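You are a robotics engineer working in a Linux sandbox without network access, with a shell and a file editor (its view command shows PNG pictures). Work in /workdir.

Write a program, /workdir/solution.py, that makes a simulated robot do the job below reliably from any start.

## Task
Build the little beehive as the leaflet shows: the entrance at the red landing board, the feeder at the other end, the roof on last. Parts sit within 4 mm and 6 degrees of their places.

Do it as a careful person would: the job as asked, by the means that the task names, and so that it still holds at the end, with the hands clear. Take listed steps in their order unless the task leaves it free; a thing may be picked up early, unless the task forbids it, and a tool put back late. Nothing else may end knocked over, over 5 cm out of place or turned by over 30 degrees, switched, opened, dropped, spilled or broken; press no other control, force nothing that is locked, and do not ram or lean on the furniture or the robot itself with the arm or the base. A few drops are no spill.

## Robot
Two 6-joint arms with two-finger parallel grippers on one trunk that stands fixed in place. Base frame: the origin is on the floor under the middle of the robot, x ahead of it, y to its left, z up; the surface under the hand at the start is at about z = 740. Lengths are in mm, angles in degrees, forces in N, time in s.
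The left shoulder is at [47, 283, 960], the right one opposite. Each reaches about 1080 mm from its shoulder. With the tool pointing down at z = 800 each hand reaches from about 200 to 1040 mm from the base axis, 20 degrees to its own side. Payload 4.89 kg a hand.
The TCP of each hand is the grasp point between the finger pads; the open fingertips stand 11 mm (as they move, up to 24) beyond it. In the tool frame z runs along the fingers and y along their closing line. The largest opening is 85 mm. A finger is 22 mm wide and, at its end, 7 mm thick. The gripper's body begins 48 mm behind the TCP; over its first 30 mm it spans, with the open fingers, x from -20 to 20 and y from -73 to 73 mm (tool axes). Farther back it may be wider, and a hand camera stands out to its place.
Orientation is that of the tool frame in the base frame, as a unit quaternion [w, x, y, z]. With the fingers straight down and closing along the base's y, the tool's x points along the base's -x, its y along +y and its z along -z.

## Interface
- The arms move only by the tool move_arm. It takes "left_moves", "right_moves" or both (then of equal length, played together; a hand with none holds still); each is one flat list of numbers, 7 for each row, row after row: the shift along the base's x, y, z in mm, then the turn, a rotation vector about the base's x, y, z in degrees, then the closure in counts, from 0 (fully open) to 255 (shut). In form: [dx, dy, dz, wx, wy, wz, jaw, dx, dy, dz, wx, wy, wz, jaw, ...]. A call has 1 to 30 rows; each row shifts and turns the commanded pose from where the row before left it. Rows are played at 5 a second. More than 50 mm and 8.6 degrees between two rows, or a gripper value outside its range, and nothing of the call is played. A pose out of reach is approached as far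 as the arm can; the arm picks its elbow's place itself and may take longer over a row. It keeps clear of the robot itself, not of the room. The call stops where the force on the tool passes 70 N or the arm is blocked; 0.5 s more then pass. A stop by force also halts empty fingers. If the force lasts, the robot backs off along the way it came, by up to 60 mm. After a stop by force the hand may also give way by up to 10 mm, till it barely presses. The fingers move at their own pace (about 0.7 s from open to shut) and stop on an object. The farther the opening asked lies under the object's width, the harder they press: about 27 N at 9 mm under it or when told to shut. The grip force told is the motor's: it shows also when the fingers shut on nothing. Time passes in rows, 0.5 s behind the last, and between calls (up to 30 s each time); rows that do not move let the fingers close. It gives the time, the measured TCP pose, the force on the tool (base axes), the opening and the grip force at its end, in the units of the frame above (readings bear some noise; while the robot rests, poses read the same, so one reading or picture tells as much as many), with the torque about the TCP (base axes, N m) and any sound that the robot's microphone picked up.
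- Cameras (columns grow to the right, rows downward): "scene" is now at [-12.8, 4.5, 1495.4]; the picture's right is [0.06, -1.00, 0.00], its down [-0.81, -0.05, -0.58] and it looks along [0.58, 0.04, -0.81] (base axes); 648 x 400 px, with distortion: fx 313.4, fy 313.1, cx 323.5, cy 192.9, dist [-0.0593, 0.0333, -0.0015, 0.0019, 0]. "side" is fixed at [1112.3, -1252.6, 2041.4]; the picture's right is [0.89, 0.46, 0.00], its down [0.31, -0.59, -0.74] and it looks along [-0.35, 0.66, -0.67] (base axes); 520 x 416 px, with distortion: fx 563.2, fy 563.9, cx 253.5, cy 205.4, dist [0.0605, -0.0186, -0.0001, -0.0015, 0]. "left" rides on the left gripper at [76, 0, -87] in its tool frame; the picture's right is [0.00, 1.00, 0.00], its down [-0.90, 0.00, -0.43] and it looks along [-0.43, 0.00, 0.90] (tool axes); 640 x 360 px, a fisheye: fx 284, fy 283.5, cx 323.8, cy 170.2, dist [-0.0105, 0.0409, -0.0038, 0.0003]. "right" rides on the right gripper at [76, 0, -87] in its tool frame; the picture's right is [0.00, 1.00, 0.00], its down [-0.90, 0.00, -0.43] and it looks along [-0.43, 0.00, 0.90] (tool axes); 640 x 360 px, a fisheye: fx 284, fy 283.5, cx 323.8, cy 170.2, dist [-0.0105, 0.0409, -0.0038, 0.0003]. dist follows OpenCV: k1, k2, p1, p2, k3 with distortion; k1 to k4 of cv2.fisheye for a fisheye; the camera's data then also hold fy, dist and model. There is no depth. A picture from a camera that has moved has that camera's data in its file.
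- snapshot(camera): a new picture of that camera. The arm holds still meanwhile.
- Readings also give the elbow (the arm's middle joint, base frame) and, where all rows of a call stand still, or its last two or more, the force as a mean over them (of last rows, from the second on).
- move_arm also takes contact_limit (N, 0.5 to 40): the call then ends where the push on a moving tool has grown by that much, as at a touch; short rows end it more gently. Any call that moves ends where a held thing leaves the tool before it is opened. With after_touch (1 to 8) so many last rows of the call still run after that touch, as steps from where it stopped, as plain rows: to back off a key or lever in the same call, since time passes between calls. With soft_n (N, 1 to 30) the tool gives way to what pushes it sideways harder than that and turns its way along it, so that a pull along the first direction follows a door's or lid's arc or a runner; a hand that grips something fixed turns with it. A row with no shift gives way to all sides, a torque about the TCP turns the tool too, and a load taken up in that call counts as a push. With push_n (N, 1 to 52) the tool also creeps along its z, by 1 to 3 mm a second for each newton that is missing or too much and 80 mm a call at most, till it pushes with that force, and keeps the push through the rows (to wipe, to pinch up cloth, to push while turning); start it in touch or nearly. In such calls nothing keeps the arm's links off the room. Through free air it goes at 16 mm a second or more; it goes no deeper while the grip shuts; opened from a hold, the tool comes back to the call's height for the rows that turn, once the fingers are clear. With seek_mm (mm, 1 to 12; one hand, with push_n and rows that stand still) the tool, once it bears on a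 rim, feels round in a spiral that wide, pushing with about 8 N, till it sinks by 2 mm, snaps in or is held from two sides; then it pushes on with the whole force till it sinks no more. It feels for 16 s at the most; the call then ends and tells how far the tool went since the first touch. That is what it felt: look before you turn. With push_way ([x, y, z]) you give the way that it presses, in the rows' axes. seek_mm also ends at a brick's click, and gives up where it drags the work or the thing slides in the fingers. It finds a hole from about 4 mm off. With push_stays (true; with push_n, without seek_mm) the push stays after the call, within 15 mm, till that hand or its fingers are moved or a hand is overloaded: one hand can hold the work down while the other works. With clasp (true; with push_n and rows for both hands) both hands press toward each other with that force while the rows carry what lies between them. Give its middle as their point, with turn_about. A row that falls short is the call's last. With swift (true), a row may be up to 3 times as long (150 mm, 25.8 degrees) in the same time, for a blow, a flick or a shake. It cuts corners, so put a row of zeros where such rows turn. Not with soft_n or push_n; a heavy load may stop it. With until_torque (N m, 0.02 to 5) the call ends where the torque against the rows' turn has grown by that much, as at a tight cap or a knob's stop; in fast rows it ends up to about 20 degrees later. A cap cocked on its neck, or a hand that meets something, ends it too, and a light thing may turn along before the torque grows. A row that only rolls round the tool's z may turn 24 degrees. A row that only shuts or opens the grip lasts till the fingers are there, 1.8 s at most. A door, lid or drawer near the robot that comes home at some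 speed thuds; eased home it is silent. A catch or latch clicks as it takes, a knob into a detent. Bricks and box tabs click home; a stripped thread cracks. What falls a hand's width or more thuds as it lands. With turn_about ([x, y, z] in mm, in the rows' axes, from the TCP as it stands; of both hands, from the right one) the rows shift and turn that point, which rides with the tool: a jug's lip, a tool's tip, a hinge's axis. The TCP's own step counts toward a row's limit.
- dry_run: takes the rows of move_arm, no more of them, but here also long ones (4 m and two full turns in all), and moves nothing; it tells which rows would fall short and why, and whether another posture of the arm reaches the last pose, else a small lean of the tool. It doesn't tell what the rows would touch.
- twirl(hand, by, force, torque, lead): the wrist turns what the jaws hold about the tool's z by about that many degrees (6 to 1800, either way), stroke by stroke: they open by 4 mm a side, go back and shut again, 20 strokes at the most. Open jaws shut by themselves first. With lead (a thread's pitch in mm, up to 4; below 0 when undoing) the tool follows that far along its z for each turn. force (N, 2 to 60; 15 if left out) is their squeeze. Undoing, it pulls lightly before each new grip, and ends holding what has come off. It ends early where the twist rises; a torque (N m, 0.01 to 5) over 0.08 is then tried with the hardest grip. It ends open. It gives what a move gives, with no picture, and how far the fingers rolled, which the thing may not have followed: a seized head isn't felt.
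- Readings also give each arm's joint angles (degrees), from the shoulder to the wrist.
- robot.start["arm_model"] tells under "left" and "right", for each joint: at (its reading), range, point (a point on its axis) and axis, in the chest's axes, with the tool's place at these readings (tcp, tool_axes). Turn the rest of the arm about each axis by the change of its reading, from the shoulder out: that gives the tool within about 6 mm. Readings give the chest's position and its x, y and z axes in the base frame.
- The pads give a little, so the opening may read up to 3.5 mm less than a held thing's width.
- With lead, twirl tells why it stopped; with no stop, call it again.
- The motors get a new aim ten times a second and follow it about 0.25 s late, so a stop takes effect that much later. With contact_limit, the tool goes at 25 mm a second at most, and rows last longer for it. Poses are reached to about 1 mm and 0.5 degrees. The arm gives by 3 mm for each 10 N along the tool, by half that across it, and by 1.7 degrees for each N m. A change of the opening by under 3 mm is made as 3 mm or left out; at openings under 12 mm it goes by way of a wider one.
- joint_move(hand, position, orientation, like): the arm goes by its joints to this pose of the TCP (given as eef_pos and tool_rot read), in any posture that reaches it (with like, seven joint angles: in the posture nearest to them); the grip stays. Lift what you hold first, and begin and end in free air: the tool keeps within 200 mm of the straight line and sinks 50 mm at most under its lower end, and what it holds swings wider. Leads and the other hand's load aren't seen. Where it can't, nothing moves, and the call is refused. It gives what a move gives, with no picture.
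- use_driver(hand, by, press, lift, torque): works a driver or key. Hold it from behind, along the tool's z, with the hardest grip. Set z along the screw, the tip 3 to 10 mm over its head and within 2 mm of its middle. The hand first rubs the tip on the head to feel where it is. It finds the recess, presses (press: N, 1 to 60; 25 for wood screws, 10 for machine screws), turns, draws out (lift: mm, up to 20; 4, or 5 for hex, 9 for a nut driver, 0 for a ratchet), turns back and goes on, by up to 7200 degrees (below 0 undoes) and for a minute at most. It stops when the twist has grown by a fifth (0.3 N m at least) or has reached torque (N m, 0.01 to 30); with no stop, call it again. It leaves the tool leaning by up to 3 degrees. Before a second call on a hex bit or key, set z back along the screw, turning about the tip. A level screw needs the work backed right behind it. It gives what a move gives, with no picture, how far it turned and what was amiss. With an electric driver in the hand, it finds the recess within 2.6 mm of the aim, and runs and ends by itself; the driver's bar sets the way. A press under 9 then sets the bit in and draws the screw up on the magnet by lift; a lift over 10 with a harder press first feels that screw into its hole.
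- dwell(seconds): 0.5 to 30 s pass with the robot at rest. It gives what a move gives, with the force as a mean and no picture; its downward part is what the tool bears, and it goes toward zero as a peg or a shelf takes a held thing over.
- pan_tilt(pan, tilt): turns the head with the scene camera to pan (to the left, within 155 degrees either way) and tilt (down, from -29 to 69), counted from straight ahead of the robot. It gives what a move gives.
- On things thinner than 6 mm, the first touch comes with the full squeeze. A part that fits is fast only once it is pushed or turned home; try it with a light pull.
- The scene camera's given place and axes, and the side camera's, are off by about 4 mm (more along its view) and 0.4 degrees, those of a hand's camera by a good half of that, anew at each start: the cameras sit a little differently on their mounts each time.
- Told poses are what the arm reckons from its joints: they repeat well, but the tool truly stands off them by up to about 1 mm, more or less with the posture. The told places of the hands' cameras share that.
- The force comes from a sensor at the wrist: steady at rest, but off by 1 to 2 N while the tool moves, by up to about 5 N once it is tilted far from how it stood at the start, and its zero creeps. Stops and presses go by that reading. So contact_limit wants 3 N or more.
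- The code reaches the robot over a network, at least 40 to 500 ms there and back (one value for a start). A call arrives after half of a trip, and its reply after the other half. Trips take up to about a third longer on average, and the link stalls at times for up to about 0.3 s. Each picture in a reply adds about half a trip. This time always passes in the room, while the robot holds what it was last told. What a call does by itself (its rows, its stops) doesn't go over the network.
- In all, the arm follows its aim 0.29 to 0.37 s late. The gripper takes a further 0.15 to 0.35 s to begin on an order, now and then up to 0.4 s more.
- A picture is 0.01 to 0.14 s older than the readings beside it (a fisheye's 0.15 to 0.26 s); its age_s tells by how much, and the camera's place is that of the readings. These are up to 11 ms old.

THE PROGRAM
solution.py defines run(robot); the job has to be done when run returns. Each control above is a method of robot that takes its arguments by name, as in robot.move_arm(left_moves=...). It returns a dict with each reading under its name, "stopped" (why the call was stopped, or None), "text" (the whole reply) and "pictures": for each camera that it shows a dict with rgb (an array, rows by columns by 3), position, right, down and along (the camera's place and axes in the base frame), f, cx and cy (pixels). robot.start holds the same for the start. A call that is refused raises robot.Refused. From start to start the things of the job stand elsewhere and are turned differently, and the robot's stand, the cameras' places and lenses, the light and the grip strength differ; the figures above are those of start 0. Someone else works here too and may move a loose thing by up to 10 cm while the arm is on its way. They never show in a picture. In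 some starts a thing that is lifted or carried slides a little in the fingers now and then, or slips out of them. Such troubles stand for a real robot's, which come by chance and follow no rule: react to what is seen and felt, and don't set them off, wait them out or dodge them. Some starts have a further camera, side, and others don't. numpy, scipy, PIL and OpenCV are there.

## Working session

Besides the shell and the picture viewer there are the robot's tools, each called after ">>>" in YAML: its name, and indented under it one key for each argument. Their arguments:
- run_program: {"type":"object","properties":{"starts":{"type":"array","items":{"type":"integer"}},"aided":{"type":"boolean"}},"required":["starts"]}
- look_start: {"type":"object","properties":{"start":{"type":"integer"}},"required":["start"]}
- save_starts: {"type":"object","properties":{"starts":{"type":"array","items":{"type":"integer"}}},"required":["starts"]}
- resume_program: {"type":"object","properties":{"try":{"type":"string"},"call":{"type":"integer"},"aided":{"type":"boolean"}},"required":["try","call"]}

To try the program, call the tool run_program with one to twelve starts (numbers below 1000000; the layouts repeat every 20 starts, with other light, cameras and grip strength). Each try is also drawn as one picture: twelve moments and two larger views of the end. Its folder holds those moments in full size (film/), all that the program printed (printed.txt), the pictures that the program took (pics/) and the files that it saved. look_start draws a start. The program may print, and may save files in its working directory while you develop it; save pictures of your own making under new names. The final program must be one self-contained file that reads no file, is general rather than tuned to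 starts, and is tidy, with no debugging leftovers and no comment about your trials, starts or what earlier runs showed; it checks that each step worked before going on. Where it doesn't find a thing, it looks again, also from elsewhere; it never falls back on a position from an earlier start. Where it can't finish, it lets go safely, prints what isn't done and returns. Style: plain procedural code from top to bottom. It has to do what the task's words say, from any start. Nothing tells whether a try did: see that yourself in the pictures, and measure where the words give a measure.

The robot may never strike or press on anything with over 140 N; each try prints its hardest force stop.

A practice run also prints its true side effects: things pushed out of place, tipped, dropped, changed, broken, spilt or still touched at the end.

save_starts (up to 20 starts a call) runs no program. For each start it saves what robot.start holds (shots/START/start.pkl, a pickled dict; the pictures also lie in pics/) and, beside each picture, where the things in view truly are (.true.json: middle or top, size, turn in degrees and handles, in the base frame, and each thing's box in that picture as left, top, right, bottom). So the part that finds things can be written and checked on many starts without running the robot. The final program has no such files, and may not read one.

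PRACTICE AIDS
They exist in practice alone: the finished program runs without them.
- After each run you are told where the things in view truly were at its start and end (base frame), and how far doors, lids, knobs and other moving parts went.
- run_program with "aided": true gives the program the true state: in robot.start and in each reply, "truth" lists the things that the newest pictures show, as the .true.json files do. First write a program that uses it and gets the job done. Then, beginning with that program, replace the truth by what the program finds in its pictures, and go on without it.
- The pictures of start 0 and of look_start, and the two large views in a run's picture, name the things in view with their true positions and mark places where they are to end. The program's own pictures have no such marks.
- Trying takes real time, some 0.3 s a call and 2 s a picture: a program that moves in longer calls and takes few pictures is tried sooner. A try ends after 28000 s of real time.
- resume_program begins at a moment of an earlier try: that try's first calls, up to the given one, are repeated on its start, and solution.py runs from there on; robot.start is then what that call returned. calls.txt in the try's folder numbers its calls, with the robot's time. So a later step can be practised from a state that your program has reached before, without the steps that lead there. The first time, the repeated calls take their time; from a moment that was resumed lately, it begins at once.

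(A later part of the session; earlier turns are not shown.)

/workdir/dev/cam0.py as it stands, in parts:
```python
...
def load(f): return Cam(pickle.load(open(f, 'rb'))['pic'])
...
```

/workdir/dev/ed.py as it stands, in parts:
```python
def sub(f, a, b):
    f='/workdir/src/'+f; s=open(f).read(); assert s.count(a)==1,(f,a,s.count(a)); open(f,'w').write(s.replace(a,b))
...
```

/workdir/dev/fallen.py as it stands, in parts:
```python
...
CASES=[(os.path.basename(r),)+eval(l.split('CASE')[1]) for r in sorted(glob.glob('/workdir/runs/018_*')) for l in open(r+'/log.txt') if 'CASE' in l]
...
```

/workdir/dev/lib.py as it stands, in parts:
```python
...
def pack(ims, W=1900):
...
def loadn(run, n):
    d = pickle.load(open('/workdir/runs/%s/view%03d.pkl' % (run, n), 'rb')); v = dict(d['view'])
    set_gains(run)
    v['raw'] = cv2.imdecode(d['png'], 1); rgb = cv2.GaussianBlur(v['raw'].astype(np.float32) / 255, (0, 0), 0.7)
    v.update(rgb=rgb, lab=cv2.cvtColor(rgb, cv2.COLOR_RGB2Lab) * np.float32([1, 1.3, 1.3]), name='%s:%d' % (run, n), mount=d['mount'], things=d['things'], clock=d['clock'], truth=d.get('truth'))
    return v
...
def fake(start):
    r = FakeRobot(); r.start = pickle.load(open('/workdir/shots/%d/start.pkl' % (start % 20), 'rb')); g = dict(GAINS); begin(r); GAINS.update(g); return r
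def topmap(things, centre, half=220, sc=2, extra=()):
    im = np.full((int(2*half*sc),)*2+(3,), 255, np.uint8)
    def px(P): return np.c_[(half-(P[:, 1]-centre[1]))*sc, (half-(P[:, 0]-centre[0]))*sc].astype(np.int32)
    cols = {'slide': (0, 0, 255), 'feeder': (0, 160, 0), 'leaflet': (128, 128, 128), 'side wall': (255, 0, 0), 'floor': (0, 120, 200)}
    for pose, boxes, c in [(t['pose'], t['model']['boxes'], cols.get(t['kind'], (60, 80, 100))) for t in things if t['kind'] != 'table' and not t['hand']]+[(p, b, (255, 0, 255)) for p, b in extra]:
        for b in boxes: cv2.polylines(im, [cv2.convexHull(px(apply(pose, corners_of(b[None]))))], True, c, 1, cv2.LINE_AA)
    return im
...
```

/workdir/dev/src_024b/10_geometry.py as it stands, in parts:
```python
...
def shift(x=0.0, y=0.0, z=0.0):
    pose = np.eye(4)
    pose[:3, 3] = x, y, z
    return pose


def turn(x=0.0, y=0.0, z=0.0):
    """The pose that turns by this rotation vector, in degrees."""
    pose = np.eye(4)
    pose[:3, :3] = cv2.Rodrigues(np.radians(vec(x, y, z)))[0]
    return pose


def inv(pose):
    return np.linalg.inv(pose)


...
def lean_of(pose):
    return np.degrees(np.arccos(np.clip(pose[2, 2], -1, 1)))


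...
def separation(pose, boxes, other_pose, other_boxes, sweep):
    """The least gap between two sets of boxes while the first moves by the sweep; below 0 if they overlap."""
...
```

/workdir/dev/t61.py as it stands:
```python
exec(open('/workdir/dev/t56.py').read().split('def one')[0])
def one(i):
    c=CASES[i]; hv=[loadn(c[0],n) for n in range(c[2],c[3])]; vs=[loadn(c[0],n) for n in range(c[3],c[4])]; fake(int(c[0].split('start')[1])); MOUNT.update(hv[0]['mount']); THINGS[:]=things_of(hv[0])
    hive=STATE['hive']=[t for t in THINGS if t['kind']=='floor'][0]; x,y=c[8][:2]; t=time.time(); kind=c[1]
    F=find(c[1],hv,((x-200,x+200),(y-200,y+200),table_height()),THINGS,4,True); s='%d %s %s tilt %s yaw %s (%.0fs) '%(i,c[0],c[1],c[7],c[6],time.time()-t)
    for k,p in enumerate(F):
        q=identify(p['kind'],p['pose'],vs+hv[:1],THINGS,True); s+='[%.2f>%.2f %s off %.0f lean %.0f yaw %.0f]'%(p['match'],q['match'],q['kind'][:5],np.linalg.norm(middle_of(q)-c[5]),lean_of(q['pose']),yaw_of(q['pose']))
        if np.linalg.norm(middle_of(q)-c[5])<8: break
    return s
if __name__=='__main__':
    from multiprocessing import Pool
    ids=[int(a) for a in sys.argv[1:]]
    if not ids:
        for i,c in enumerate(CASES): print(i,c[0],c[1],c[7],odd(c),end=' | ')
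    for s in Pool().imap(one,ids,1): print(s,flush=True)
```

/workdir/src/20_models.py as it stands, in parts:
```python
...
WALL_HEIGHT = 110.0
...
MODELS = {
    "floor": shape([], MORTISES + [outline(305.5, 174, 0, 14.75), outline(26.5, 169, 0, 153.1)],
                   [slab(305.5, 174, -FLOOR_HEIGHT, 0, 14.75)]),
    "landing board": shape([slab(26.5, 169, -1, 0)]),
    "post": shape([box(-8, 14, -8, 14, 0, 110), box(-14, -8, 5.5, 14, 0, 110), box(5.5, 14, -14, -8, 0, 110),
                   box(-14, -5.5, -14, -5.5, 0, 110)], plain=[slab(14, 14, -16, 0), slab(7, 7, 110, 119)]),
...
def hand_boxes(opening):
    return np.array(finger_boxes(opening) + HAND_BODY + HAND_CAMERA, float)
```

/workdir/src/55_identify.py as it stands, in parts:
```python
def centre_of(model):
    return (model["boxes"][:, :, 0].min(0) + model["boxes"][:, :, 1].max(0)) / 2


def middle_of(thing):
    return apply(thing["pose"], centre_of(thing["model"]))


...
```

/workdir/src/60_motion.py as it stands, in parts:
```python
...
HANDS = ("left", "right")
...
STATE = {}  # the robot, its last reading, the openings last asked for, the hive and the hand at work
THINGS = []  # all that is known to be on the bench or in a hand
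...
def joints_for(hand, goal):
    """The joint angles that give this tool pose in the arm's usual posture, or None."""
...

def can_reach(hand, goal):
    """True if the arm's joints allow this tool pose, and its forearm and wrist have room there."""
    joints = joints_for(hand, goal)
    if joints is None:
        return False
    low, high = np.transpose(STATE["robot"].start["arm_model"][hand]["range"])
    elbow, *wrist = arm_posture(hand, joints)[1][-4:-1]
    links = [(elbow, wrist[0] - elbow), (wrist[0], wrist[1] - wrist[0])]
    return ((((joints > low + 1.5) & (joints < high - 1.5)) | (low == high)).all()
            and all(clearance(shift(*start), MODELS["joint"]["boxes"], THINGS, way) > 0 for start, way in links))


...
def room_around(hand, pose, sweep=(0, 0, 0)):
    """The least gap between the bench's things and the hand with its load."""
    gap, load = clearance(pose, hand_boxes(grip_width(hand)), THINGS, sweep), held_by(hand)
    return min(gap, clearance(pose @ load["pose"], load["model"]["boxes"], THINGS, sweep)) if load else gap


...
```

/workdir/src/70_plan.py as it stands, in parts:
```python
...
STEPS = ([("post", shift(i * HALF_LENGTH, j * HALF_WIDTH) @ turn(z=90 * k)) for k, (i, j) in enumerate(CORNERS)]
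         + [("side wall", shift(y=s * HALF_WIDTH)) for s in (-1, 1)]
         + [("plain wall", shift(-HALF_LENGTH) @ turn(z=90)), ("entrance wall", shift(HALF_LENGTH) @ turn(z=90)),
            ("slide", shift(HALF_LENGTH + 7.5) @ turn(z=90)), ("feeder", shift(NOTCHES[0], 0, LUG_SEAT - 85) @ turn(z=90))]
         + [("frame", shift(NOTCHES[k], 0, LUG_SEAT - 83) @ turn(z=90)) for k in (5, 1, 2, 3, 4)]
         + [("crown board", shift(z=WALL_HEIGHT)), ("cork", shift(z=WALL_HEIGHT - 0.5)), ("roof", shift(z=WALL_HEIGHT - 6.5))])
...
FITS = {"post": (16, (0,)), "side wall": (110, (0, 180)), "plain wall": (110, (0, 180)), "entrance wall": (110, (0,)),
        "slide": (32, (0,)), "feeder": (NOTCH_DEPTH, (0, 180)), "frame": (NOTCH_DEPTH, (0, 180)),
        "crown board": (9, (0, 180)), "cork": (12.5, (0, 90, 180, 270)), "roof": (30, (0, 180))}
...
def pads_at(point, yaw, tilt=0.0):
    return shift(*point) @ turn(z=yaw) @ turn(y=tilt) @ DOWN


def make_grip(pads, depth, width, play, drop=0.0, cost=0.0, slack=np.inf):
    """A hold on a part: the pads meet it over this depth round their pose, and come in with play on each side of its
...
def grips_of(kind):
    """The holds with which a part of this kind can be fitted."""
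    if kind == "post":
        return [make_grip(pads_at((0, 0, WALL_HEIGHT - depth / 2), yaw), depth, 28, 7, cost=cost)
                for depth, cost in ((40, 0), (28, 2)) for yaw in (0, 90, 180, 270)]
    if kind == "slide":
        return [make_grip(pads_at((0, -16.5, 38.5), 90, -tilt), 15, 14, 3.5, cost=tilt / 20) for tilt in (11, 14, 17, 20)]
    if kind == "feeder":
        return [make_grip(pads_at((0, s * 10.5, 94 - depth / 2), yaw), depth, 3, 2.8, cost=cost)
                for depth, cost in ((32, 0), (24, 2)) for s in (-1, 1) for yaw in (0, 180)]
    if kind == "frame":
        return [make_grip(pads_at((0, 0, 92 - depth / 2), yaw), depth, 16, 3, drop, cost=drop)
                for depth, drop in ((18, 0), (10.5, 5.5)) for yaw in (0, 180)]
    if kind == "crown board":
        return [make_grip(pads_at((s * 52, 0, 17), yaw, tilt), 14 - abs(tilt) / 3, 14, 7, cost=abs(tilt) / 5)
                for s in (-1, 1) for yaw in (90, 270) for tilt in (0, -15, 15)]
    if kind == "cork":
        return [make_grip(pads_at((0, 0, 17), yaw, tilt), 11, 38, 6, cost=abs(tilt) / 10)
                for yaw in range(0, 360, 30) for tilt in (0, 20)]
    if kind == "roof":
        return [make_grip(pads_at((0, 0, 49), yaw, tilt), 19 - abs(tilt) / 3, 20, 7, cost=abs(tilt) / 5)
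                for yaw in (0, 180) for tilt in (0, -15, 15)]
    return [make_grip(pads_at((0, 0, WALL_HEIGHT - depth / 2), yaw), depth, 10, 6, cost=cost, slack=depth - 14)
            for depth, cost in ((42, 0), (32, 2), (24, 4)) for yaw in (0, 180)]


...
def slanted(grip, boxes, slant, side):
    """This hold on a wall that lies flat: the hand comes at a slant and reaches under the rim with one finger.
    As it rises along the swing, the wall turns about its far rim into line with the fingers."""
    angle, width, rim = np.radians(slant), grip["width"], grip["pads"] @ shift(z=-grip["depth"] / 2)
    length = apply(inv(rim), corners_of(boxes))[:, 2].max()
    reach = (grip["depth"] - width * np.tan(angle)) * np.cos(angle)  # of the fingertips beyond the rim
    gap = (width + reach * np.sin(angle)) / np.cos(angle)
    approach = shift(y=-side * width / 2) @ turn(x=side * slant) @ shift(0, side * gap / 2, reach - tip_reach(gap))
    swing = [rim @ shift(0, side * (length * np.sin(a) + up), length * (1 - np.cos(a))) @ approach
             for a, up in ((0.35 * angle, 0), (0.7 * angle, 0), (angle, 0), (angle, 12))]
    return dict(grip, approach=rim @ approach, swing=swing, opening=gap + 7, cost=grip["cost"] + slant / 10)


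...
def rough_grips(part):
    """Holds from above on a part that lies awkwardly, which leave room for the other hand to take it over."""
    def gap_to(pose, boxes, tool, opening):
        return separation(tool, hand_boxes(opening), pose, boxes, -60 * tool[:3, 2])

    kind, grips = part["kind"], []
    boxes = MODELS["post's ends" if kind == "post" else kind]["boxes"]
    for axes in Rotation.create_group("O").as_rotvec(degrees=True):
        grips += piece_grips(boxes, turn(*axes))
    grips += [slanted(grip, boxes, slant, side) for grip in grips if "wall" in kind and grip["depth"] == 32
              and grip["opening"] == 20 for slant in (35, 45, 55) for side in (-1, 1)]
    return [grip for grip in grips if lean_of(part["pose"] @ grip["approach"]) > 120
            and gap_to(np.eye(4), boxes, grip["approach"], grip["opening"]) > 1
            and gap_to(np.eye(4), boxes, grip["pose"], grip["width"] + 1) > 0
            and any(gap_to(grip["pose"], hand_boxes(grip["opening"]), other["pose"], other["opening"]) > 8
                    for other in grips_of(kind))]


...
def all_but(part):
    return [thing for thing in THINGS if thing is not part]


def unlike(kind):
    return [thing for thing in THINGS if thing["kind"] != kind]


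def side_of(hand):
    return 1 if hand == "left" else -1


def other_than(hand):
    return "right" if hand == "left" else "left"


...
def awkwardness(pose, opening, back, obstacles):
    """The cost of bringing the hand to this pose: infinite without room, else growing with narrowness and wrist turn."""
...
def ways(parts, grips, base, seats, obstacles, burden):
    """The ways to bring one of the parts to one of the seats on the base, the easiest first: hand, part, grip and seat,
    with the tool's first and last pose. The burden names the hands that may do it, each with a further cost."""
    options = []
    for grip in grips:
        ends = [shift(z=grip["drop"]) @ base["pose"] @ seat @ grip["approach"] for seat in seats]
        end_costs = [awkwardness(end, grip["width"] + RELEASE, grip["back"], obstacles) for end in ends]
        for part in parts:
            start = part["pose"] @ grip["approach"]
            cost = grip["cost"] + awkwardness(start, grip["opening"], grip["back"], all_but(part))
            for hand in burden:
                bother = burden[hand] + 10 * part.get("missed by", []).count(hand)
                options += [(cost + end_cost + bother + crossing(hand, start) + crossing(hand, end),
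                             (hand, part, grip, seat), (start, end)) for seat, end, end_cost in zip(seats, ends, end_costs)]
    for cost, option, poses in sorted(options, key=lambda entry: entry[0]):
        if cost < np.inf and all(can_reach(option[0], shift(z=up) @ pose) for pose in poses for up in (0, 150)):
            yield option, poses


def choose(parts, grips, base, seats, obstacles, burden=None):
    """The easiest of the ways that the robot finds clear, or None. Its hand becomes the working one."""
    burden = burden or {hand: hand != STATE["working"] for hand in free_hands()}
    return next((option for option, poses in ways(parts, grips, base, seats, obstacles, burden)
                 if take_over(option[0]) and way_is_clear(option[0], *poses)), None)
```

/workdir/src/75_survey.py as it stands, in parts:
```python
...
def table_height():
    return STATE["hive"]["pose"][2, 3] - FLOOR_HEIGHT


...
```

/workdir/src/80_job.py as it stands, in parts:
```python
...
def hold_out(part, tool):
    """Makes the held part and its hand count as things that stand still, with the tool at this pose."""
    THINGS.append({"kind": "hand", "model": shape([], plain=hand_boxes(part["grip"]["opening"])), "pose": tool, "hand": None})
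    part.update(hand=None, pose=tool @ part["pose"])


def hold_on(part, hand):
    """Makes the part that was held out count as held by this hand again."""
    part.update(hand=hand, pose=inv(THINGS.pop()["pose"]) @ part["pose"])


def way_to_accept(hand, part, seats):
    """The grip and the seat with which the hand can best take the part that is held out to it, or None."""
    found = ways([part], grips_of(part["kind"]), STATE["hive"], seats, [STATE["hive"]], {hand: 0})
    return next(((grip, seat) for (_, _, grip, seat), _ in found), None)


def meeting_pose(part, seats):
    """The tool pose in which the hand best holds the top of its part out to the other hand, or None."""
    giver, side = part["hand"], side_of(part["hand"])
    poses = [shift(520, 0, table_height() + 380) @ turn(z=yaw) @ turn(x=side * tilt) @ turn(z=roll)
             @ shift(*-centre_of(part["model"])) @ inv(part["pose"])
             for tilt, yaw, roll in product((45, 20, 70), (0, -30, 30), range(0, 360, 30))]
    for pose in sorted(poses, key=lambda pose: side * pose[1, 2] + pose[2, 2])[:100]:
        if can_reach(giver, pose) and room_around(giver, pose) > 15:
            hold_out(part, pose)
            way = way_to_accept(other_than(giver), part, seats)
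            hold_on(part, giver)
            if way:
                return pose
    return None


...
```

```bash
cd /workdir; sed -i 's/    for s in Pool().imap(one,ids,1): print(s,flush=True)/    with Pool(2) as P:\n        for s in P.imap(one,ids,1): print(s,flush=True)/' dev/t61.py; ls /tmp/case*.pkl | wc -l; mkdir -p dev/cases; cp /tmp/case*.pkl dev/cases/
cat > dev/t62.py <<'E'
import os; os.environ['OMP_NUM_THREADS']=os.environ['OPENBLAS_NUM_THREADS']='1'
exec(open('/workdir/dev/lib.py').read())
import time
way_is_clear=lambda *a: True
take_over=lambda h: True
def plan(q):
    kind=q['kind']; hive=STATE['hive']; t=time.time(); s=''
    seat=[s_ for k,s_ in STEPS if k==kind][-1]; seats=[seat@turn(z=y) for y in FITS[kind][1]]
    o=choose([q],grips_of(kind),hive,seats,unlike(kind))
    if o: return 'DIRECT %s tilt %.0f'%(o[0][0],180-lean_of(q['pose']@o[2]['pose']))
    G=rough_grips(q); o=choose([q],G,q,[shift()],all_but(q)); s='%d grips %.0fs '%(len(G),time.time()-t)
    if not o: return s+'STUCK'
    h,_,g,_=o; s+='%s tilt %.0f %s w%.0f d%.0f play %.1f at %s cost %.1f'%(h[0],180-lean_of(q['pose']@g['approach']),'slant' if g['swing'] else '',g['width'],g['depth'],(g['opening']-g['width'])/2,np.round(g['pads'][:3,3]),g['cost'])
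    q.update(hand=h,grip=g,pose=inv(g['pose'])); STATE['reading']=dict(STATE['reading'],**{h+'_grip_width':g['width']})
    P=meeting_pose(q,seats)
    if P is None: return s+' NO MEETING'
    hold_out(q,P); w=way_to_accept(other_than(h),q,seats); T=q['pose']@w[0]['pose']
    return s+' | giver z %s taker z %s d%.0f gap %.0f %.0fs'%(np.round(P[:3,2],1),np.round(T[:3,2],1),w[0]['depth'],separation(P,hand_boxes(g['opening']),T,hand_boxes(w[0]['opening']),np.zeros(3)),time.time()-t)
def one(f):
    c,T=pickle.load(open(f,'rb')); fake(int(c[0].split('start')[1])); THINGS[:]=T; STATE['hive']=[t for t in THINGS if t['kind']=='floor'][0]; q=THINGS[-1]
    return '%s %s lean %.0f: '%(f.split('/')[-1][4:-4],q['kind'],lean_of(q['pose']))+plan(q)
if __name__=='__main__':
    from multiprocessing import Pool
    with Pool(2) as P:
        for s in P.imap(one,sorted(glob.glob('/workdir/dev/cases/*.pkl')),1): print(s,flush=True)
E
timeout 550 python dev/t62.py
```

```text
17
0 post lean 75: 80 grips 2s l tilt 18  w28 d8 play 5.0 at [  0. -10.   8.] cost 5.2 | giver z [-0.  -0.7 -0.7] taker z [ 0.   0.7 -0.7] d40 gap 43 2s
10 plain wall lean 86: 60 grips 1s l tilt 39 slant w10 d32 play 14.5 at [50.  0. 16.] cost 10.3 NO MEETING
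11 side wall lean 111: 309 grips 5s l tilt 41 slant w10 d32 play 14.5 at [94.  0. 50.] cost 11.1 | giver z [-0.  -0.7 -0.7] taker z [ 0.   0.7 -0.7] d42 gap 59 6s
15 post lean 90: 80 grips 2s STUCK
17 entrance wall lean 74: DIRECT l tilt 74
27 plain wall lean 86: 60 grips 1s r tilt 35 slant w10 d32 play 14.5 at [43.  0. 55.] cost 9.2 | giver z [ 0.   0.7 -0.7] taker z [ 0.  -0.7 -0.7] d42 gap 17 1s
34 entrance wall lean 92: 242 grips 5s l tilt 4  w12 d4 play 5.0 at [ 26. -13.  16.] cost 7.8 | giver z [-0.  -0.7 -0.7] taker z [-0.   0.7 -0.7] d42 gap 38 5s
45 post lean 101: 80 grips 2s l tilt 17  w28 d14 play 5.0 at [ 7.  0. 55.] cost 4.7 | giver z [-0.  -0.7 -0.7] taker z [-0.   0.7 -0.7] d40 gap 5 2s
54 entrance wall lean 86: 42 grips 1s l tilt 35 slant w10 d32 play 14.5 at [43.  0. 61.] cost 9.8 | giver z [-0.  -0.7 -0.7] taker z [ 0.   0.7 -0.7] d42 gap 17 1s
61 entrance wall lean 86: 42 grips 1s l tilt 49 slant w10 d32 play 13.3 at [ 0.  0. 27.] cost 7.0 | giver z [ 0.  -0.9  0.3] taker z [ 0.   0.9 -0.3] d42 gap 26 1s
65 plain wall lean 87: 50 grips 1s l tilt 42 slant w10 d32 play 11.8 at [ 42.   0. 113.] cost 11.1 | giver z [-0.  -0.9 -0.3] taker z [-0.   0.3 -0.9] d24 gap 13 1s
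66 post lean 15: 0 grips 1s STUCK
67 side wall lean 89: 309 grips 5s l tilt 55 slant w10 d32 play 11.8 at [94.  0. 92.] cost 9.8 NO MEETING
68 side wall lean 69: 159 grips 4s l tilt 58 slant w10 d32 play 11.8 at [94.  0. 50.] cost 9.1 | giver z [-0.  -0.7 -0.7] taker z [ 0.   0.7 -0.7] d42 gap 59 4s
69 side wall lean 91: 299 grips 5s l tilt 47 slant w10 d32 play 11.8 at [94.  0. 92.] cost 9.8 | giver z [ 0.5 -0.8 -0.3] taker z [-0.2  0.3 -0.9] d42 gap 52 8s
70 side wall lean 28: 0 grips 3s STUCK
8 post lean 97: 80 grips 2s l tilt 12  w28 d8 play 5.0 at [  0. -10.   8.] cost 5.2 | giver z [-0.  -0.7 -0.7] taker z [ 0.   0.7 -0.7] d40 gap 43 2s
```

```bash
cd /workdir; cat > /tmp/a.py <<'E'
exec(open('/workdir/dev/t62.py').read().split("if __name__")[0])
ims=[]
for n in (15,66,70):
    c,T=pickle.load(open('/workdir/dev/cases/case%d.pkl'%n,'rb')); q=T[-1]; print(n,fmt(q['pose']))
    ims.append(topmap(T[:-1],middle_of(q),150,2,[(q['pose'],q['model']['boxes'])]))
cv2.imwrite('/workdir/v/a.png',pack(ims))
from collections import Counter
for n in (10,67):
    print(one('/workdir/dev/cases/case%d.pkl'%n)); part=THINGS[-1]; kind=part['kind']
    seat=[s_ for k,s_ in STEPS if k==kind][-1]; seats=[seat@turn(z=y) for y in FITS[kind][1]]
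    giver, side = part["hand"], side_of(part["hand"]); print(fmt(part['grip']['pose']))
    poses = [shift(520, 0, table_height() + 380) @ turn(z=yaw) @ turn(x=side * tilt) @ turn(z=roll) @ shift(*-centre_of(part["model"])) @ inv(part["pose"]) for tilt, yaw, roll in product((45, 20, 70), (0, -30, 30), range(0, 360, 30))]
    for pose in sorted(poses, key=lambda pose: side * pose[1, 2] + pose[2, 2])[:14]:
        j=joints_for(giver,pose); r=can_reach(giver,pose); hold_out(part,pose)
        print(np.round(pose[:3,2],1),r,None if j is None else np.round(j), [(round(awkwardness(part['pose']@g['pose'],g['opening'],g['back'],all_but(part)),1),can_reach(other_than(giver),part['pose']@g['pose'])) for g in grips_of(kind)[-2:]]); hold_on(part,giver)
E
python /tmp/a.py
```

```text
15 [422.9, 42.85, 753.88, -86.29, 89.52, 179.68]
66 [274.44, 118.72, 774.96, -2.99, 15.01, -79.03]
70 [620.05, 223.21, 757.32, 26.42, 8.18, -79.89]
10 plain wall lean 86: 60 grips 1s l tilt 39 slant w10 d32 play 14.5 at [50.  0. 16.] cost 10.3 NO MEETING
[50.5, 0.0, 7.61, 0.0, 0.0, 0.0]
[-0.  -0.9  0.3] True [ -0.  15.   0. 126. 142. -20.  91.] [(np.float64(1.0), True), (np.float64(1.0), True)]
[ 0.  -0.9  0.3] True [ -0.  13.   0. 130. 143. -20.  60.] [(np.float64(1.1), True), (np.float64(0.9), True)]
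[-0.  -0.9  0.3] True [ -0.  19.   0. 122. 141. -20. 120.] [(np.float64(0.9), True), (np.float64(1.1), True)]
[ 0.  -0.9  0.3] True [  1.  14.   0. 133. 144. -20.  28.] [(np.float64(1.3), True), (np.float64(0.8), True)]
[-0.  -0.9  0.3] True [  1.  22.   0. 119. 140. -20. 148.] [(np.float64(0.8), True), (np.float64(1.3), True)]
[ 0.  -0.9  0.3] True [  2.  16.   0. 134. 145. -20.  -6.] [(np.float64(1.4), np.False_), (np.float64(0.8), True)]
[-0.  -0.9  0.3] False [  2.  26.   0. 118. 140. -20. 175.] [(np.float64(0.8), True), (np.float64(1.4), np.False_)]
[ 0.  -0.9  0.3] True [  3.  20.   0. 133. 144. -20. -39.] [(np.float64(1.3), True), (np.float64(0.8), True)]
[-0.  -0.9  0.3] True [   3.   28.    0.  119.  140.  -20. -157.] [(np.float64(0.8), True), (np.float64(1.3), True)]
[ 0.  -0.9  0.3] True [  4.  24.   0. 130. 144. -20. -71.] [(np.float64(1.1), True), (np.float64(0.9), True)]
[ 0.  -0.9  0.3] True [   4.   27.    0.  126.  142.  -20. -101.] [(np.float64(1.0), True), (np.float64(1.0), True)]
[-0.  -0.9  0.3] True [   3.   28.    0.  122.  141.  -20. -130.] [(np.float64(0.9), True), (np.float64(1.1), True)]
[-0.5 -0.8  0.3] True [  2.  42.   0.  69. -18.  34. -63.] [(np.float64(1.0), True), (np.float64(1.0), True)]
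[ 0.5 -0.8  0.3] False [   4.   31.    0.  121.  275.   39. -123.] [(np.float64(1.0), True), (np.float64(1.0), True)]
67 side wall lean 89: 309 grips 6s l tilt 55 slant w10 d32 play 11.8 at [94.  0. 92.] cost 9.8 NO MEETING
[101.89, 0.0, 92.5, 0.0, -90.0, 0.0]
[ 0.  -0.7 -0.7] True [  8.  -1.   0.  92. 100.  46. 102.] [(np.float64(0.9), True), (np.float64(0.9), True)]
[-0.1 -0.8 -0.6] True [  4.   5.   0.  87.  86.  38. 109.] [(np.float64(0.9), True), (np.float64(0.9), True)]
[ 0.1 -0.8 -0.6] True [  6.  -9.   0. 107. 116.  40.  87.] [(np.float64(0.9), True), (np.float64(0.9), True)]
[ 0.3 -0.5 -0.8] True [ 21.  -8.   0. 100. 121.  68.  92.] [(np.float64(1.7), True), (np.float64(1.7), True)]
[-0.3 -0.5 -0.8] True [ 14.  19.   0.  60.  68.  56. 125.] [(np.float64(1.7), True), (np.float64(1.7), True)]
[-0.4 -0.6 -0.7] True [10. 16.  0. 66. 63. 48. 62.] [(np.float64(0.8), True), (np.float64(1.1), True)]
[ 0.4 -0.6 -0.7] True [ 15. -10.   0. 106. 132.  60. 145.] [(np.float64(1.1), True), (np.float64(0.8), True)]
[ 0.  -0.9 -0.3] True [ -3.  -3.   0. 108.  96.  20.  81.] [(np.float64(0.9), True), (np.float64(0.9), True)]
[ 0.  -0.3 -0.9] True [ 23.   9.   0.  71.  89.  72. 114.] [(inf, True), (inf, True)]
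[ 0.  -1.  -0.3] True [ -4.  -5.   0. 112.  98.  17.  71.] [(np.float64(0.9), True), (np.float64(0.9), True)]
[-0.  -1.  -0.3] True [ -4.  -1.   0. 105.  88.  18.  83.] [(np.float64(0.9), True), (np.float64(0.9), True)]
[-0.2 -0.3 -0.9] True [22. 16.  0. 61. 73. 70. 82.] [(inf, True), (inf, True)]
[ 0.2 -0.3 -0.9] True [ 26.   6.   0.  78. 100.  79. 147.] [(inf, True), (inf, True)]
[-0.5 -0.6 -0.6] True [ 9. 27.  0. 52. 46. 47. 73.] [(np.float64(0.8), True), (np.float64(1.1), True)]<sys>:0: UserWarning: Gimbal lock detected. Setting third angle to zero since it is not possible to uniquely determine all angles.
```

View /workdir/v/a.png

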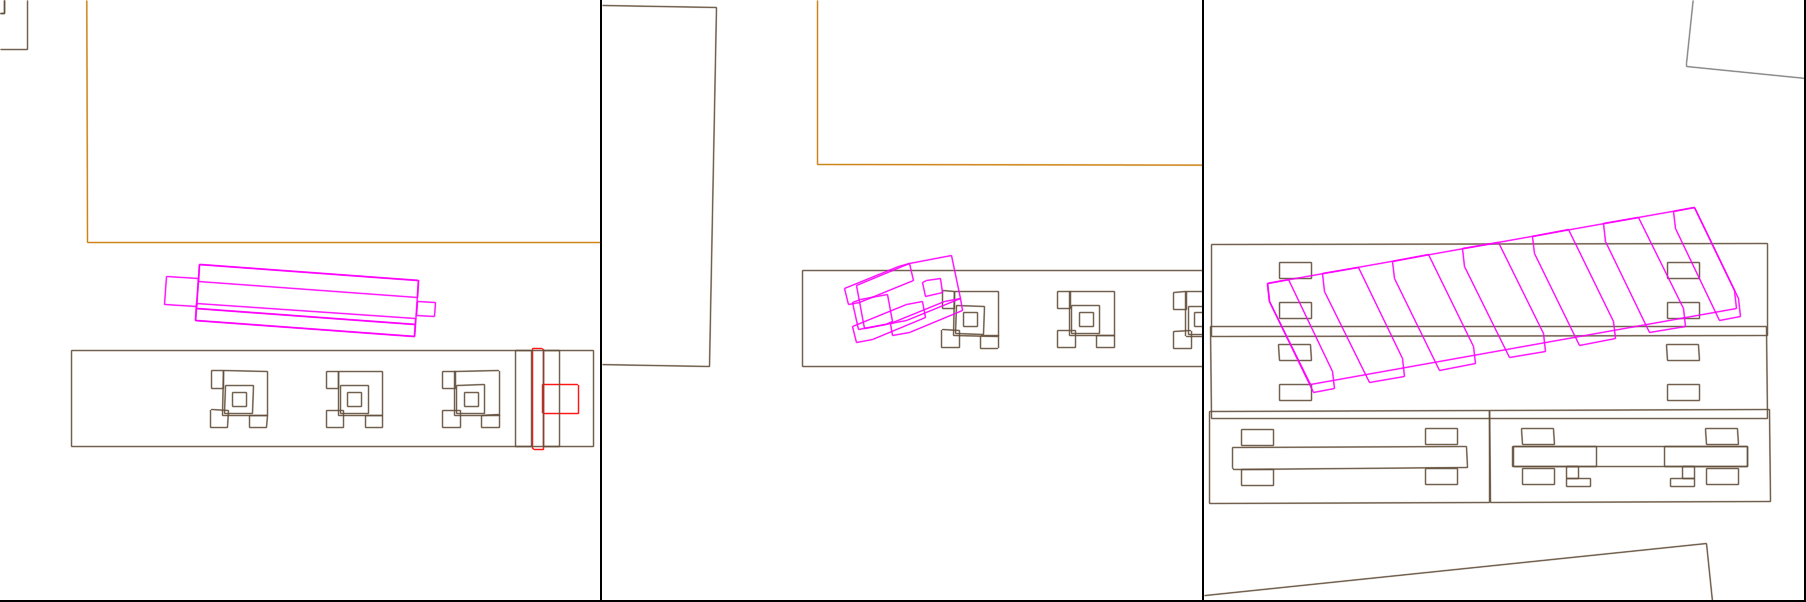

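```bash
cd /workdir; cat > /tmp/a.py <<'E'
exec(open('/workdir/dev/t62.py').read().split("if __name__")[0])
for n in (10,67):
    print(one('/workdir/dev/cases/case%d.pkl'%n)); part=THINGS[-1]; kind=part['kind']; hive=STATE['hive']; print(fmt(hive['pose']),len(hive['model']['boxes']))
    seat=[s_ for k,s_ in STEPS if k==kind][-1]; seats=[seat@turn(z=y) for y in FITS[kind][1]]
    giver, side = part["hand"], side_of(part["hand"]); tk=other_than(giver)
    for g in grips_of(kind)[-2:]:
        for s in seats:
            e=hive['pose']@s@g['pose']; print(awkwardness(e,14.5,g['back'],[hive]),can_reach(tk,e),can_reach(tk,shift(z=150)@e))
    poses = [shift(520, 0, table_height() + 380) @ turn(z=yaw) @ turn(x=side * tilt) @ turn(z=roll) @ shift(*-centre_of(part["model"])) @ inv(part["pose"]) for tilt, yaw, roll in product((45, 20, 70), (0, -30, 30), range(0, 360, 30))]
    for pose in sorted(poses, key=lambda pose: side * pose[1, 2] + pose[2, 2])[:3]:
        print(room_around(giver,pose)); hold_out(part,pose)
        print([(joints_for(tk,shift(z=150)@part['pose']@g['pose']),can_reach(tk,shift(z=150)@part['pose']@g['pose'])) for g in grips_of(kind)[-2:]]); hold_on(part,giver)
c,T=pickle.load(open('/workdir/dev/cases/case70.pkl','rb')); fake(7); THINGS[:]=T; STATE['hive']=T[0]; q=T[-1]
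for g in grips_of('side wall'):
    s=q['pose']@g['pose']; print(awkwardness(s,g['opening'],g['back'],all_but(q)),why(s,g['opening'],all_but(q)),[can_reach(h,shift(z=u)@s) for h in HANDS for u in (0,150)])
E
python /tmp/a.py 2>&1 | grep -v Gimbal
```

```text
10 plain wall lean 86: 60 grips 1s l tilt 39 slant w10 d32 play 14.5 at [50.  0. 16.] cost 10.3 NO MEETING
[634.93, 10.17, 762.88, 0.0, 0.0, -89.96] 1
0.38729519044614535 True True
1.3868983579409515 True True
1.3868983579409515 True True
0.38729519044614524 True True
30.0
[(array([  0.82,  -4.  ,   0.  ,  96.53,  94.79,  20.  , -87.6 ]), True), (array([ 0.82, -4.  ,  0.  , 96.53, 94.79, 20.  , 92.4 ]), True)]
30.0
[(array([   0.82,   -4.  ,    0.  ,   96.53,   94.79,   20.  , -117.6 ]), True), (array([ 0.82, -4.  ,  0.  , 96.53, 94.79, 20.  , 62.4 ]), True)]
30.0
[(array([  0.82,  -4.  ,   0.  ,  96.53,  94.79,  20.  , -57.6 ]), True), (array([  0.82,  -4.  ,   0.  ,  96.53,  94.79,  20.  , 122.4 ]), True)]
67 side wall lean 89: 309 grips 6s l tilt 55 slant w10 d32 play 11.8 at [94.  0. 92.] cost 9.8 NO MEETING
[435.9, 110.71, 764.7, 0.02, 0.01, -90.06] 33
0.8874403400743406 True True
0.8867532272480654 True True
0.8867532272480654 True True
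0.8874403400743409 True True
30.0
[(array([  9.13,   0.72,   0.  ,  77.43,  87.17,  45.72, -77.19]), True), (array([  9.13,   0.72,   0.  ,  77.43,  87.17,  45.72, 102.81]), True)]
30.0
[(array([ 10.2 ,  19.67,   0.  ,  47.35,  48.31,  48.29, -86.98]), True), (array([10.2 , 19.67,  0.  , 47.35, 48.31, 48.29, 93.02]), True)]
30.0
[(array([ 15.55,  -8.82,   0.  ,  92.53, 119.23,  60.32, -64.75]), True), (array([ 15.55,  -8.82,   0.  ,  92.53, 119.23,  60.32, 115.25]), True)]
inf [('entrance wall', np.float64(-10.8), np.float64(-10.8))] [True, True, True, True]
inf [('entrance wall', np.float64(-10.8), np.float64(-10.8))] [True, True, True, True]
inf [('entrance wall', np.float64(-5.7), np.float64(-5.7))] [True, True, True, True]
inf [('entrance wall', np.float64(-5.7), np.float64(-5.7))] [True, True, True, True]
inf [('entrance wall', np.float64(-2.9), np.float64(-2.9))] [True, True, True, True]
inf [('entrance wall', np.float64(-2.9), np.float64(-2.9))] [True, True, True, True]
```

```bash
cd /workdir && python - <<'E'
exec(open('dev/ed.py').read())
sub('60_motion.py','''def can_reach(hand, goal):
    """True if the arm's joints allow this tool pose, and its forearm and wrist have room there."""''','''def can_reach(hand, goal, obstacles=()):
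    """True if the arm's joints allow this tool pose, and the obstacles leave its forearm and wrist room there."""''')
sub('60_motion.py','MODELS["joint"]["boxes"], THINGS, way)','MODELS["joint"]["boxes"], obstacles, way)')
sub('70_plan.py','can_reach(option[0], shift(z=up) @ pose) for pose','can_reach(option[0], shift(z=up) @ pose, obstacles) for pose')
sub('80_job.py','if can_reach(giver, pose) and room','if can_reach(giver, pose, THINGS) and room')
sub('70_plan.py','''        return [make_grip(pads_at((0, 0, WALL_HEIGHT - depth / 2), yaw), depth, 28, 7, cost=cost)
                for depth, cost in ((40, 0), (28, 2)) for yaw in (0, 90, 180, 270)]''','''        return ([make_grip(pads_at((0, 0, WALL_HEIGHT - depth / 2), yaw), depth, 28, 7, cost=cost)
                 for depth, cost in ((40, 0), (28, 2)) for yaw in (0, 90, 180, 270)]
                + [make_grip(pads_at((0, 0, 92), yaw, tilt), 14, 28, 5, cost=8 + abs(tilt) / 30)
                   for yaw in (0, 90, 180, 270) for tilt in (-45, -30, 30, 45)])''')
sub('70_plan.py','''    return [make_grip(pads_at((0, 0, WALL_HEIGHT - depth / 2), yaw), depth, 10, 6, cost=cost, slack=depth - 14)
            for depth, cost in ((42, 0), (32, 2), (24, 4)) for yaw in (0, 180)]''','''    aside = 72 if kind == "side wall" else 30
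    return ([make_grip(pads_at((0, 0, WALL_HEIGHT - depth / 2), yaw), depth, 10, 6, cost=cost, slack=depth - 14)
             for depth, cost in ((42, 0), (32, 2), (24, 4)) for yaw in (0, 180)]
            + [make_grip(pads_at((x, 0, WALL_HEIGHT - 18), yaw, tilt), 28, 10, 4, cost=10 + abs(tilt) / 15, slack=14)
               for x in (-aside, aside) for yaw in (0, 180) for tilt in (-30, 0, 30)])''')
E
timeout 550 python dev/t62.py
```

```text
0 post lean 75: 80 grips 3s l tilt 18  w28 d8 play 5.0 at [  0. -10.   8.] cost 5.2 | giver z [-0.  -0.7 -0.7] taker z [ 0.   0.7 -0.7] d40 gap 43 3s
10 plain wall lean 86: 66 grips 1s l tilt 39 slant w10 d32 play 14.5 at [50.  0. 16.] cost 10.3 | giver z [ 0.  -0.9  0.3] taker z [ 0.   0.9 -0.3] d42 gap 38 2s
11 side wall lean 111: 396 grips 7s l tilt 41 slant w10 d32 play 14.5 at [94.  0. 50.] cost 11.1 | giver z [-0.  -0.7 -0.7] taker z [ 0.   0.7 -0.7] d42 gap 59 8s
15 post lean 90: 80 grips 3s STUCK
17 entrance wall lean 74: DIRECT l tilt 74
27 plain wall lean 86: 66 grips 2s r tilt 35 slant w10 d32 play 14.5 at [43.  0. 55.] cost 9.2 | giver z [ 0.   0.7 -0.7] taker z [ 0.  -0.7 -0.7] d42 gap 17 2s
34 entrance wall lean 92: 248 grips 5s l tilt 4  w12 d4 play 5.0 at [ 26. -13.  16.] cost 7.8 | giver z [-0.  -0.7 -0.7] taker z [-0.   0.7 -0.7] d42 gap 38 5s
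45 post lean 101: 80 grips 3s l tilt 17  w28 d14 play 5.0 at [ 7.  0. 55.] cost 4.7 | giver z [-0.  -0.7 -0.7] taker z [-0.   0.7 -0.7] d40 gap 5 3s
54 entrance wall lean 86: 48 grips 2s l tilt 35 slant w10 d32 play 14.5 at [43.  0. 61.] cost 9.8 | giver z [-0.  -0.7 -0.7] taker z [ 0.   0.7 -0.7] d42 gap 17 2s
61 entrance wall lean 86: 48 grips 2s l tilt 49 slant w10 d32 play 13.3 at [ 0.  0. 27.] cost 7.0 | giver z [ 0.  -0.9  0.3] taker z [ 0.   0.9 -0.3] d42 gap 26 2s
65 plain wall lean 87: 56 grips 1s l tilt 42 slant w10 d32 play 11.8 at [ 42.   0. 113.] cost 11.1 | giver z [-0.  -0.7 -0.7] taker z [-0.   0.7 -0.7] d28 gap 37 2s
66 post lean 15: 0 grips 2s STUCK
67 side wall lean 89: 450 grips 8s l tilt 54 slant w10 d32 play 11.8 at [71.  0. 94.] cost 9.1 | giver z [ 0.2  0.3 -0.9] taker z [ 0.4 -0.2 -0.9] d28 gap 40 9s
68 side wall lean 69: 300 grips 6s l tilt 58 slant w10 d32 play 11.8 at [94.  0. 50.] cost 9.1 | giver z [-0.  -0.7 -0.7] taker z [ 0.   0.7 -0.7] d42 gap 59 6s
69 side wall lean 91: 440 grips 8s l tilt 56 slant w10 d32 play 11.8 at [71.  0. 94.] cost 9.1 | giver z [ 0.2  0.3 -0.9] taker z [ 0.4 -0.2 -0.9] d28 gap 40 8s
70 side wall lean 28: 917 grips 19s l tilt 12 slant w10 d32 play 11.8 at [-35.   0.  94.] cost 7.9 | giver z [ 0.2  0.3 -0.9] taker z [-0.1  0.7 -0.7] d28 gap 41 20s
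8 post lean 97: 80 grips 3s l tilt 12  w28 d8 play 5.0 at [  0. -10.   8.] cost 5.2 | giver z [-0.  -0.7 -0.7] taker z [ 0.   0.7 -0.7] d40 gap 43 3s
```

```bash
cd /workdir && python - <<'E'
exec(open('dev/ed.py').read())
sub('70_plan.py','''    aside = 72 if kind == "side wall" else 30
    return ([make_grip(pads_at((0, 0, WALL_HEIGHT - depth / 2), yaw), depth, 10, 6, cost=cost, slack=depth - 14)
             for depth, cost in ((42, 0), (32, 2), (24, 4)) for yaw in (0, 180)]
            + [make_grip(pads_at((x, 0, WALL_HEIGHT - 18), yaw, tilt), 28, 10, 4, cost=10 + abs(tilt) / 15, slack=14)
               for x in (-aside, aside) for yaw in (0, 180) for tilt in (-30, 0, 30)])''','''    aside = 72 if kind == "side wall" else 40
    grips = [make_grip(pads_at((x, 0, WALL_HEIGHT - depth / 2), yaw), depth, 10, 6, cost=cost + abs(x) / 6, slack=depth - 14)
             for depth, cost in ((42, 0), (32, 2), (24, 4)) for yaw in (0, 180) for x in (0, -aside, aside)]
    return grips + slanted_grips(kind, grips)''')
sub('70_plan.py','''    return dict(grip, approach=rim @ approach, swing=swing, opening=gap + 7, cost=grip["cost"] + slant / 10)
''','''    return dict(grip, approach=rim @ approach, swing=swing, opening=gap + 7, cost=grip["cost"] + 6 + slant / 10)


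def slanted_grips(kind, grips):
    return [slanted(grip, MODELS[kind]["boxes"], slant, side) for grip in grips for slant in (20, 35, 45, 55)
            for side in (-1, 1) if "wall" in kind and grip["depth"] == 32 and 20 <= grip["opening"] <= 22]
''')
sub('70_plan.py','''    grips += [slanted(grip, boxes, slant, side) for grip in grips if "wall" in kind and grip["depth"] == 32
              and grip["opening"] == 20 for slant in (35, 45, 55) for side in (-1, 1)]
    return [grip for grip in grips if lean_of(part["pose"] @ grip["approach"]) > 120
''','''    others = [other for other in grips_of(kind) if not other["swing"]]
    return [grip for grip in grips + slanted_grips(kind, grips)
            if lean_of(part["pose"] @ grip["approach"]) > 120 > lean_of(grip["pose"])
''')
sub('70_plan.py','''                    for other in grips_of(kind))]''','''                    for other in others)]''')
sub('70_plan.py','''seat @ grip["approach"] for seat in seats]''','''seat @ grip["approach" if base is parts[0] else "pose"] for seat in seats]''')
sub('80_job.py','''    found = ways([part], grips_of(part["kind"]), STATE["hive"], seats, [STATE["hive"]], {hand: 0})''','''    grips = [grip for grip in grips_of(part["kind"]) if not grip["swing"]]
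    found = ways([part], grips, STATE["hive"], seats, [STATE["hive"]], {hand: 0})''')
sub('80_job.py','''    for pose in sorted(poses, key=lambda pose: side * pose[1, 2] + pose[2, 2])[:100]:
        if can_reach(giver, pose, THINGS) and''','''    for pose in sorted(poses, key=lambda pose: 2 * side * pose[1, 2] + pose[2, 2]):
        if side * pose[1, 2] < -0.45 and can_reach(giver, pose, THINGS) and''')
E
grep -n "parts\[0\]\|lying_slides()" src/*.py; timeout 550 python dev/t62.py
```

```text
src/70_plan.py:162:        ends = [shift(z=grip["drop"]) @ base["pose"] @ seat @ grip["approach" if base is parts[0] else "pose"] for seat in seats]
src/80_job.py:274:def lying_slides():
src/80_job.py:285:            option = choose(lying_slides(), edge_grips(), rack, [turn(z=90), turn(z=-90)], obstacles, burden)
src/80_job.py:307:    hive, part = STATE["hive"], parts[0]
0 post lean 75: 80 grips 3s l tilt 18  w28 d8 play 5.0 at [  0. -10.   8.] cost 5.2 | giver z [-0.  -0.9 -0.3] taker z [ 0.   0.3 -0.9] d40 gap 43 3s
10 plain wall lean 86: 75 grips 3s l tilt 39 slant w10 d32 play 14.5 at [50. -0. 16.] cost 16.3 | giver z [ 0.  -0.9  0.3] taker z [ 0.   0.9 -0.3] d42 gap 38 3s
11 side wall lean 111: 471 grips 9s l tilt 41 slant w10 d32 play 14.5 at [94.  0. 50.] cost 17.1 | giver z [-0.  -0.9 -0.3] taker z [ 0.   0.3 -0.9] d42 gap 59 9s
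15 post lean 90: 80 grips 3s STUCK
17 entrance wall lean 74: DIRECT l tilt 74
27 plain wall lean 86: 75 grips 2s r tilt 35 slant w10 d32 play 14.5 at [43.  0. 55.] cost 15.2 | giver z [ 0.   0.9 -0.3] taker z [ 0.  -0.3 -0.9] d42 gap 17 3s
34 entrance wall lean 92: DIRECT r tilt 92
45 post lean 101: 80 grips 2s l tilt 17  w28 d14 play 5.0 at [ 7.  0. 55.] cost 4.7 | giver z [-0.  -0.9 -0.3] taker z [ 0.   0.3 -0.9] d40 gap 8 3s
54 entrance wall lean 86: 57 grips 2s l tilt 35 slant w10 d32 play 14.5 at [43.  0. 61.] cost 15.8 | giver z [-0.  -0.9 -0.3] taker z [ 0.   0.3 -0.9] d42 gap 17 3s
61 entrance wall lean 86: DIRECT r tilt 86
65 plain wall lean 87: DIRECT l tilt 87
66 post lean 15: 0 grips 1s STUCK
67 side wall lean 89: DIRECT l tilt 89
68 side wall lean 69: DIRECT l tilt 69
69 side wall lean 91: DIRECT l tilt 91
70 side wall lean 28: DIRECT l tilt 28
8 post lean 97: 80 grips 3s l tilt 12  w28 d8 play 5.0 at [  0. -10.   8.] cost 5.2 | giver z [-0.  -0.9 -0.3] taker z [ 0.   0.3 -0.9] d40 gap 43 3s
```

```bash
cd /workdir && python - <<'E'
exec(open('dev/ed.py').read())
sub('70_plan.py','''        ends = [shift(z=grip["drop"]) @ base["pose"] @ seat @ grip["approach" if base is parts[0] else "pose"] for seat in seats]
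''','''        holding = grip["approach" if any(part is base for part in parts) else "pose"]
        ends = [shift(z=grip["drop"]) @ base["pose"] @ seat @ holding for seat in seats]
''')
sub('70_plan.py','''The burden names the hands that may do it, each with a further cost."""''','''The burden names the hands that may do it, each with a further cost.
    A part that is its own base is only to be lifted."""''')
sub('80_job.py','2 * side * pose[1, 2] + pose[2, 2]','side * pose[1, 2] + pose[2, 2]')
E
(python dev/t61.py 0 1 2 3 8 9 11 13 15 17 19 21 23 27 34 45 51 54 61 62 64 65 66 67 68 69 70 > /tmp/t61.out 2>&1 &) ; cat dev/dv2.py; ls runs/018_start19 | head -0; python - <<'E'
import os; os.environ['OMP_NUM_THREADS']='1'
exec(open('/workdir/dev/fallen.py').read())
c=CASES[23]; print(c)
ims=[]
for n in range(c[3],c[4]):
    v=loadn(c[0],n); ims.append(cv2.resize(v['raw'][::-1,::-1,::-1],None,fx=1.45,fy=1.45,interpolation=cv2.INTER_CUBIC))
cv2.imwrite('/workdir/v/a.png',pack(ims))
E
```

```text
import sys
exec(open('/workdir/dev/lib.py').read())
# dv2.py scale run:n ... : raw views
ims=[]
for a in sys.argv[2:]:
    run,n=a.split(':'); v=loadn(run,int(n)); ims.append(draw(v,[],[],sc=float(sys.argv[1]),crop=False))
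cv2.imwrite('/workdir/v/a.png',pack(ims,1930))
('018_start19', 'frame', 65, 68, 72, [608.0, -375.0, 804.0], -94.0, 4, [601.4, -368.9, 753.3])
```

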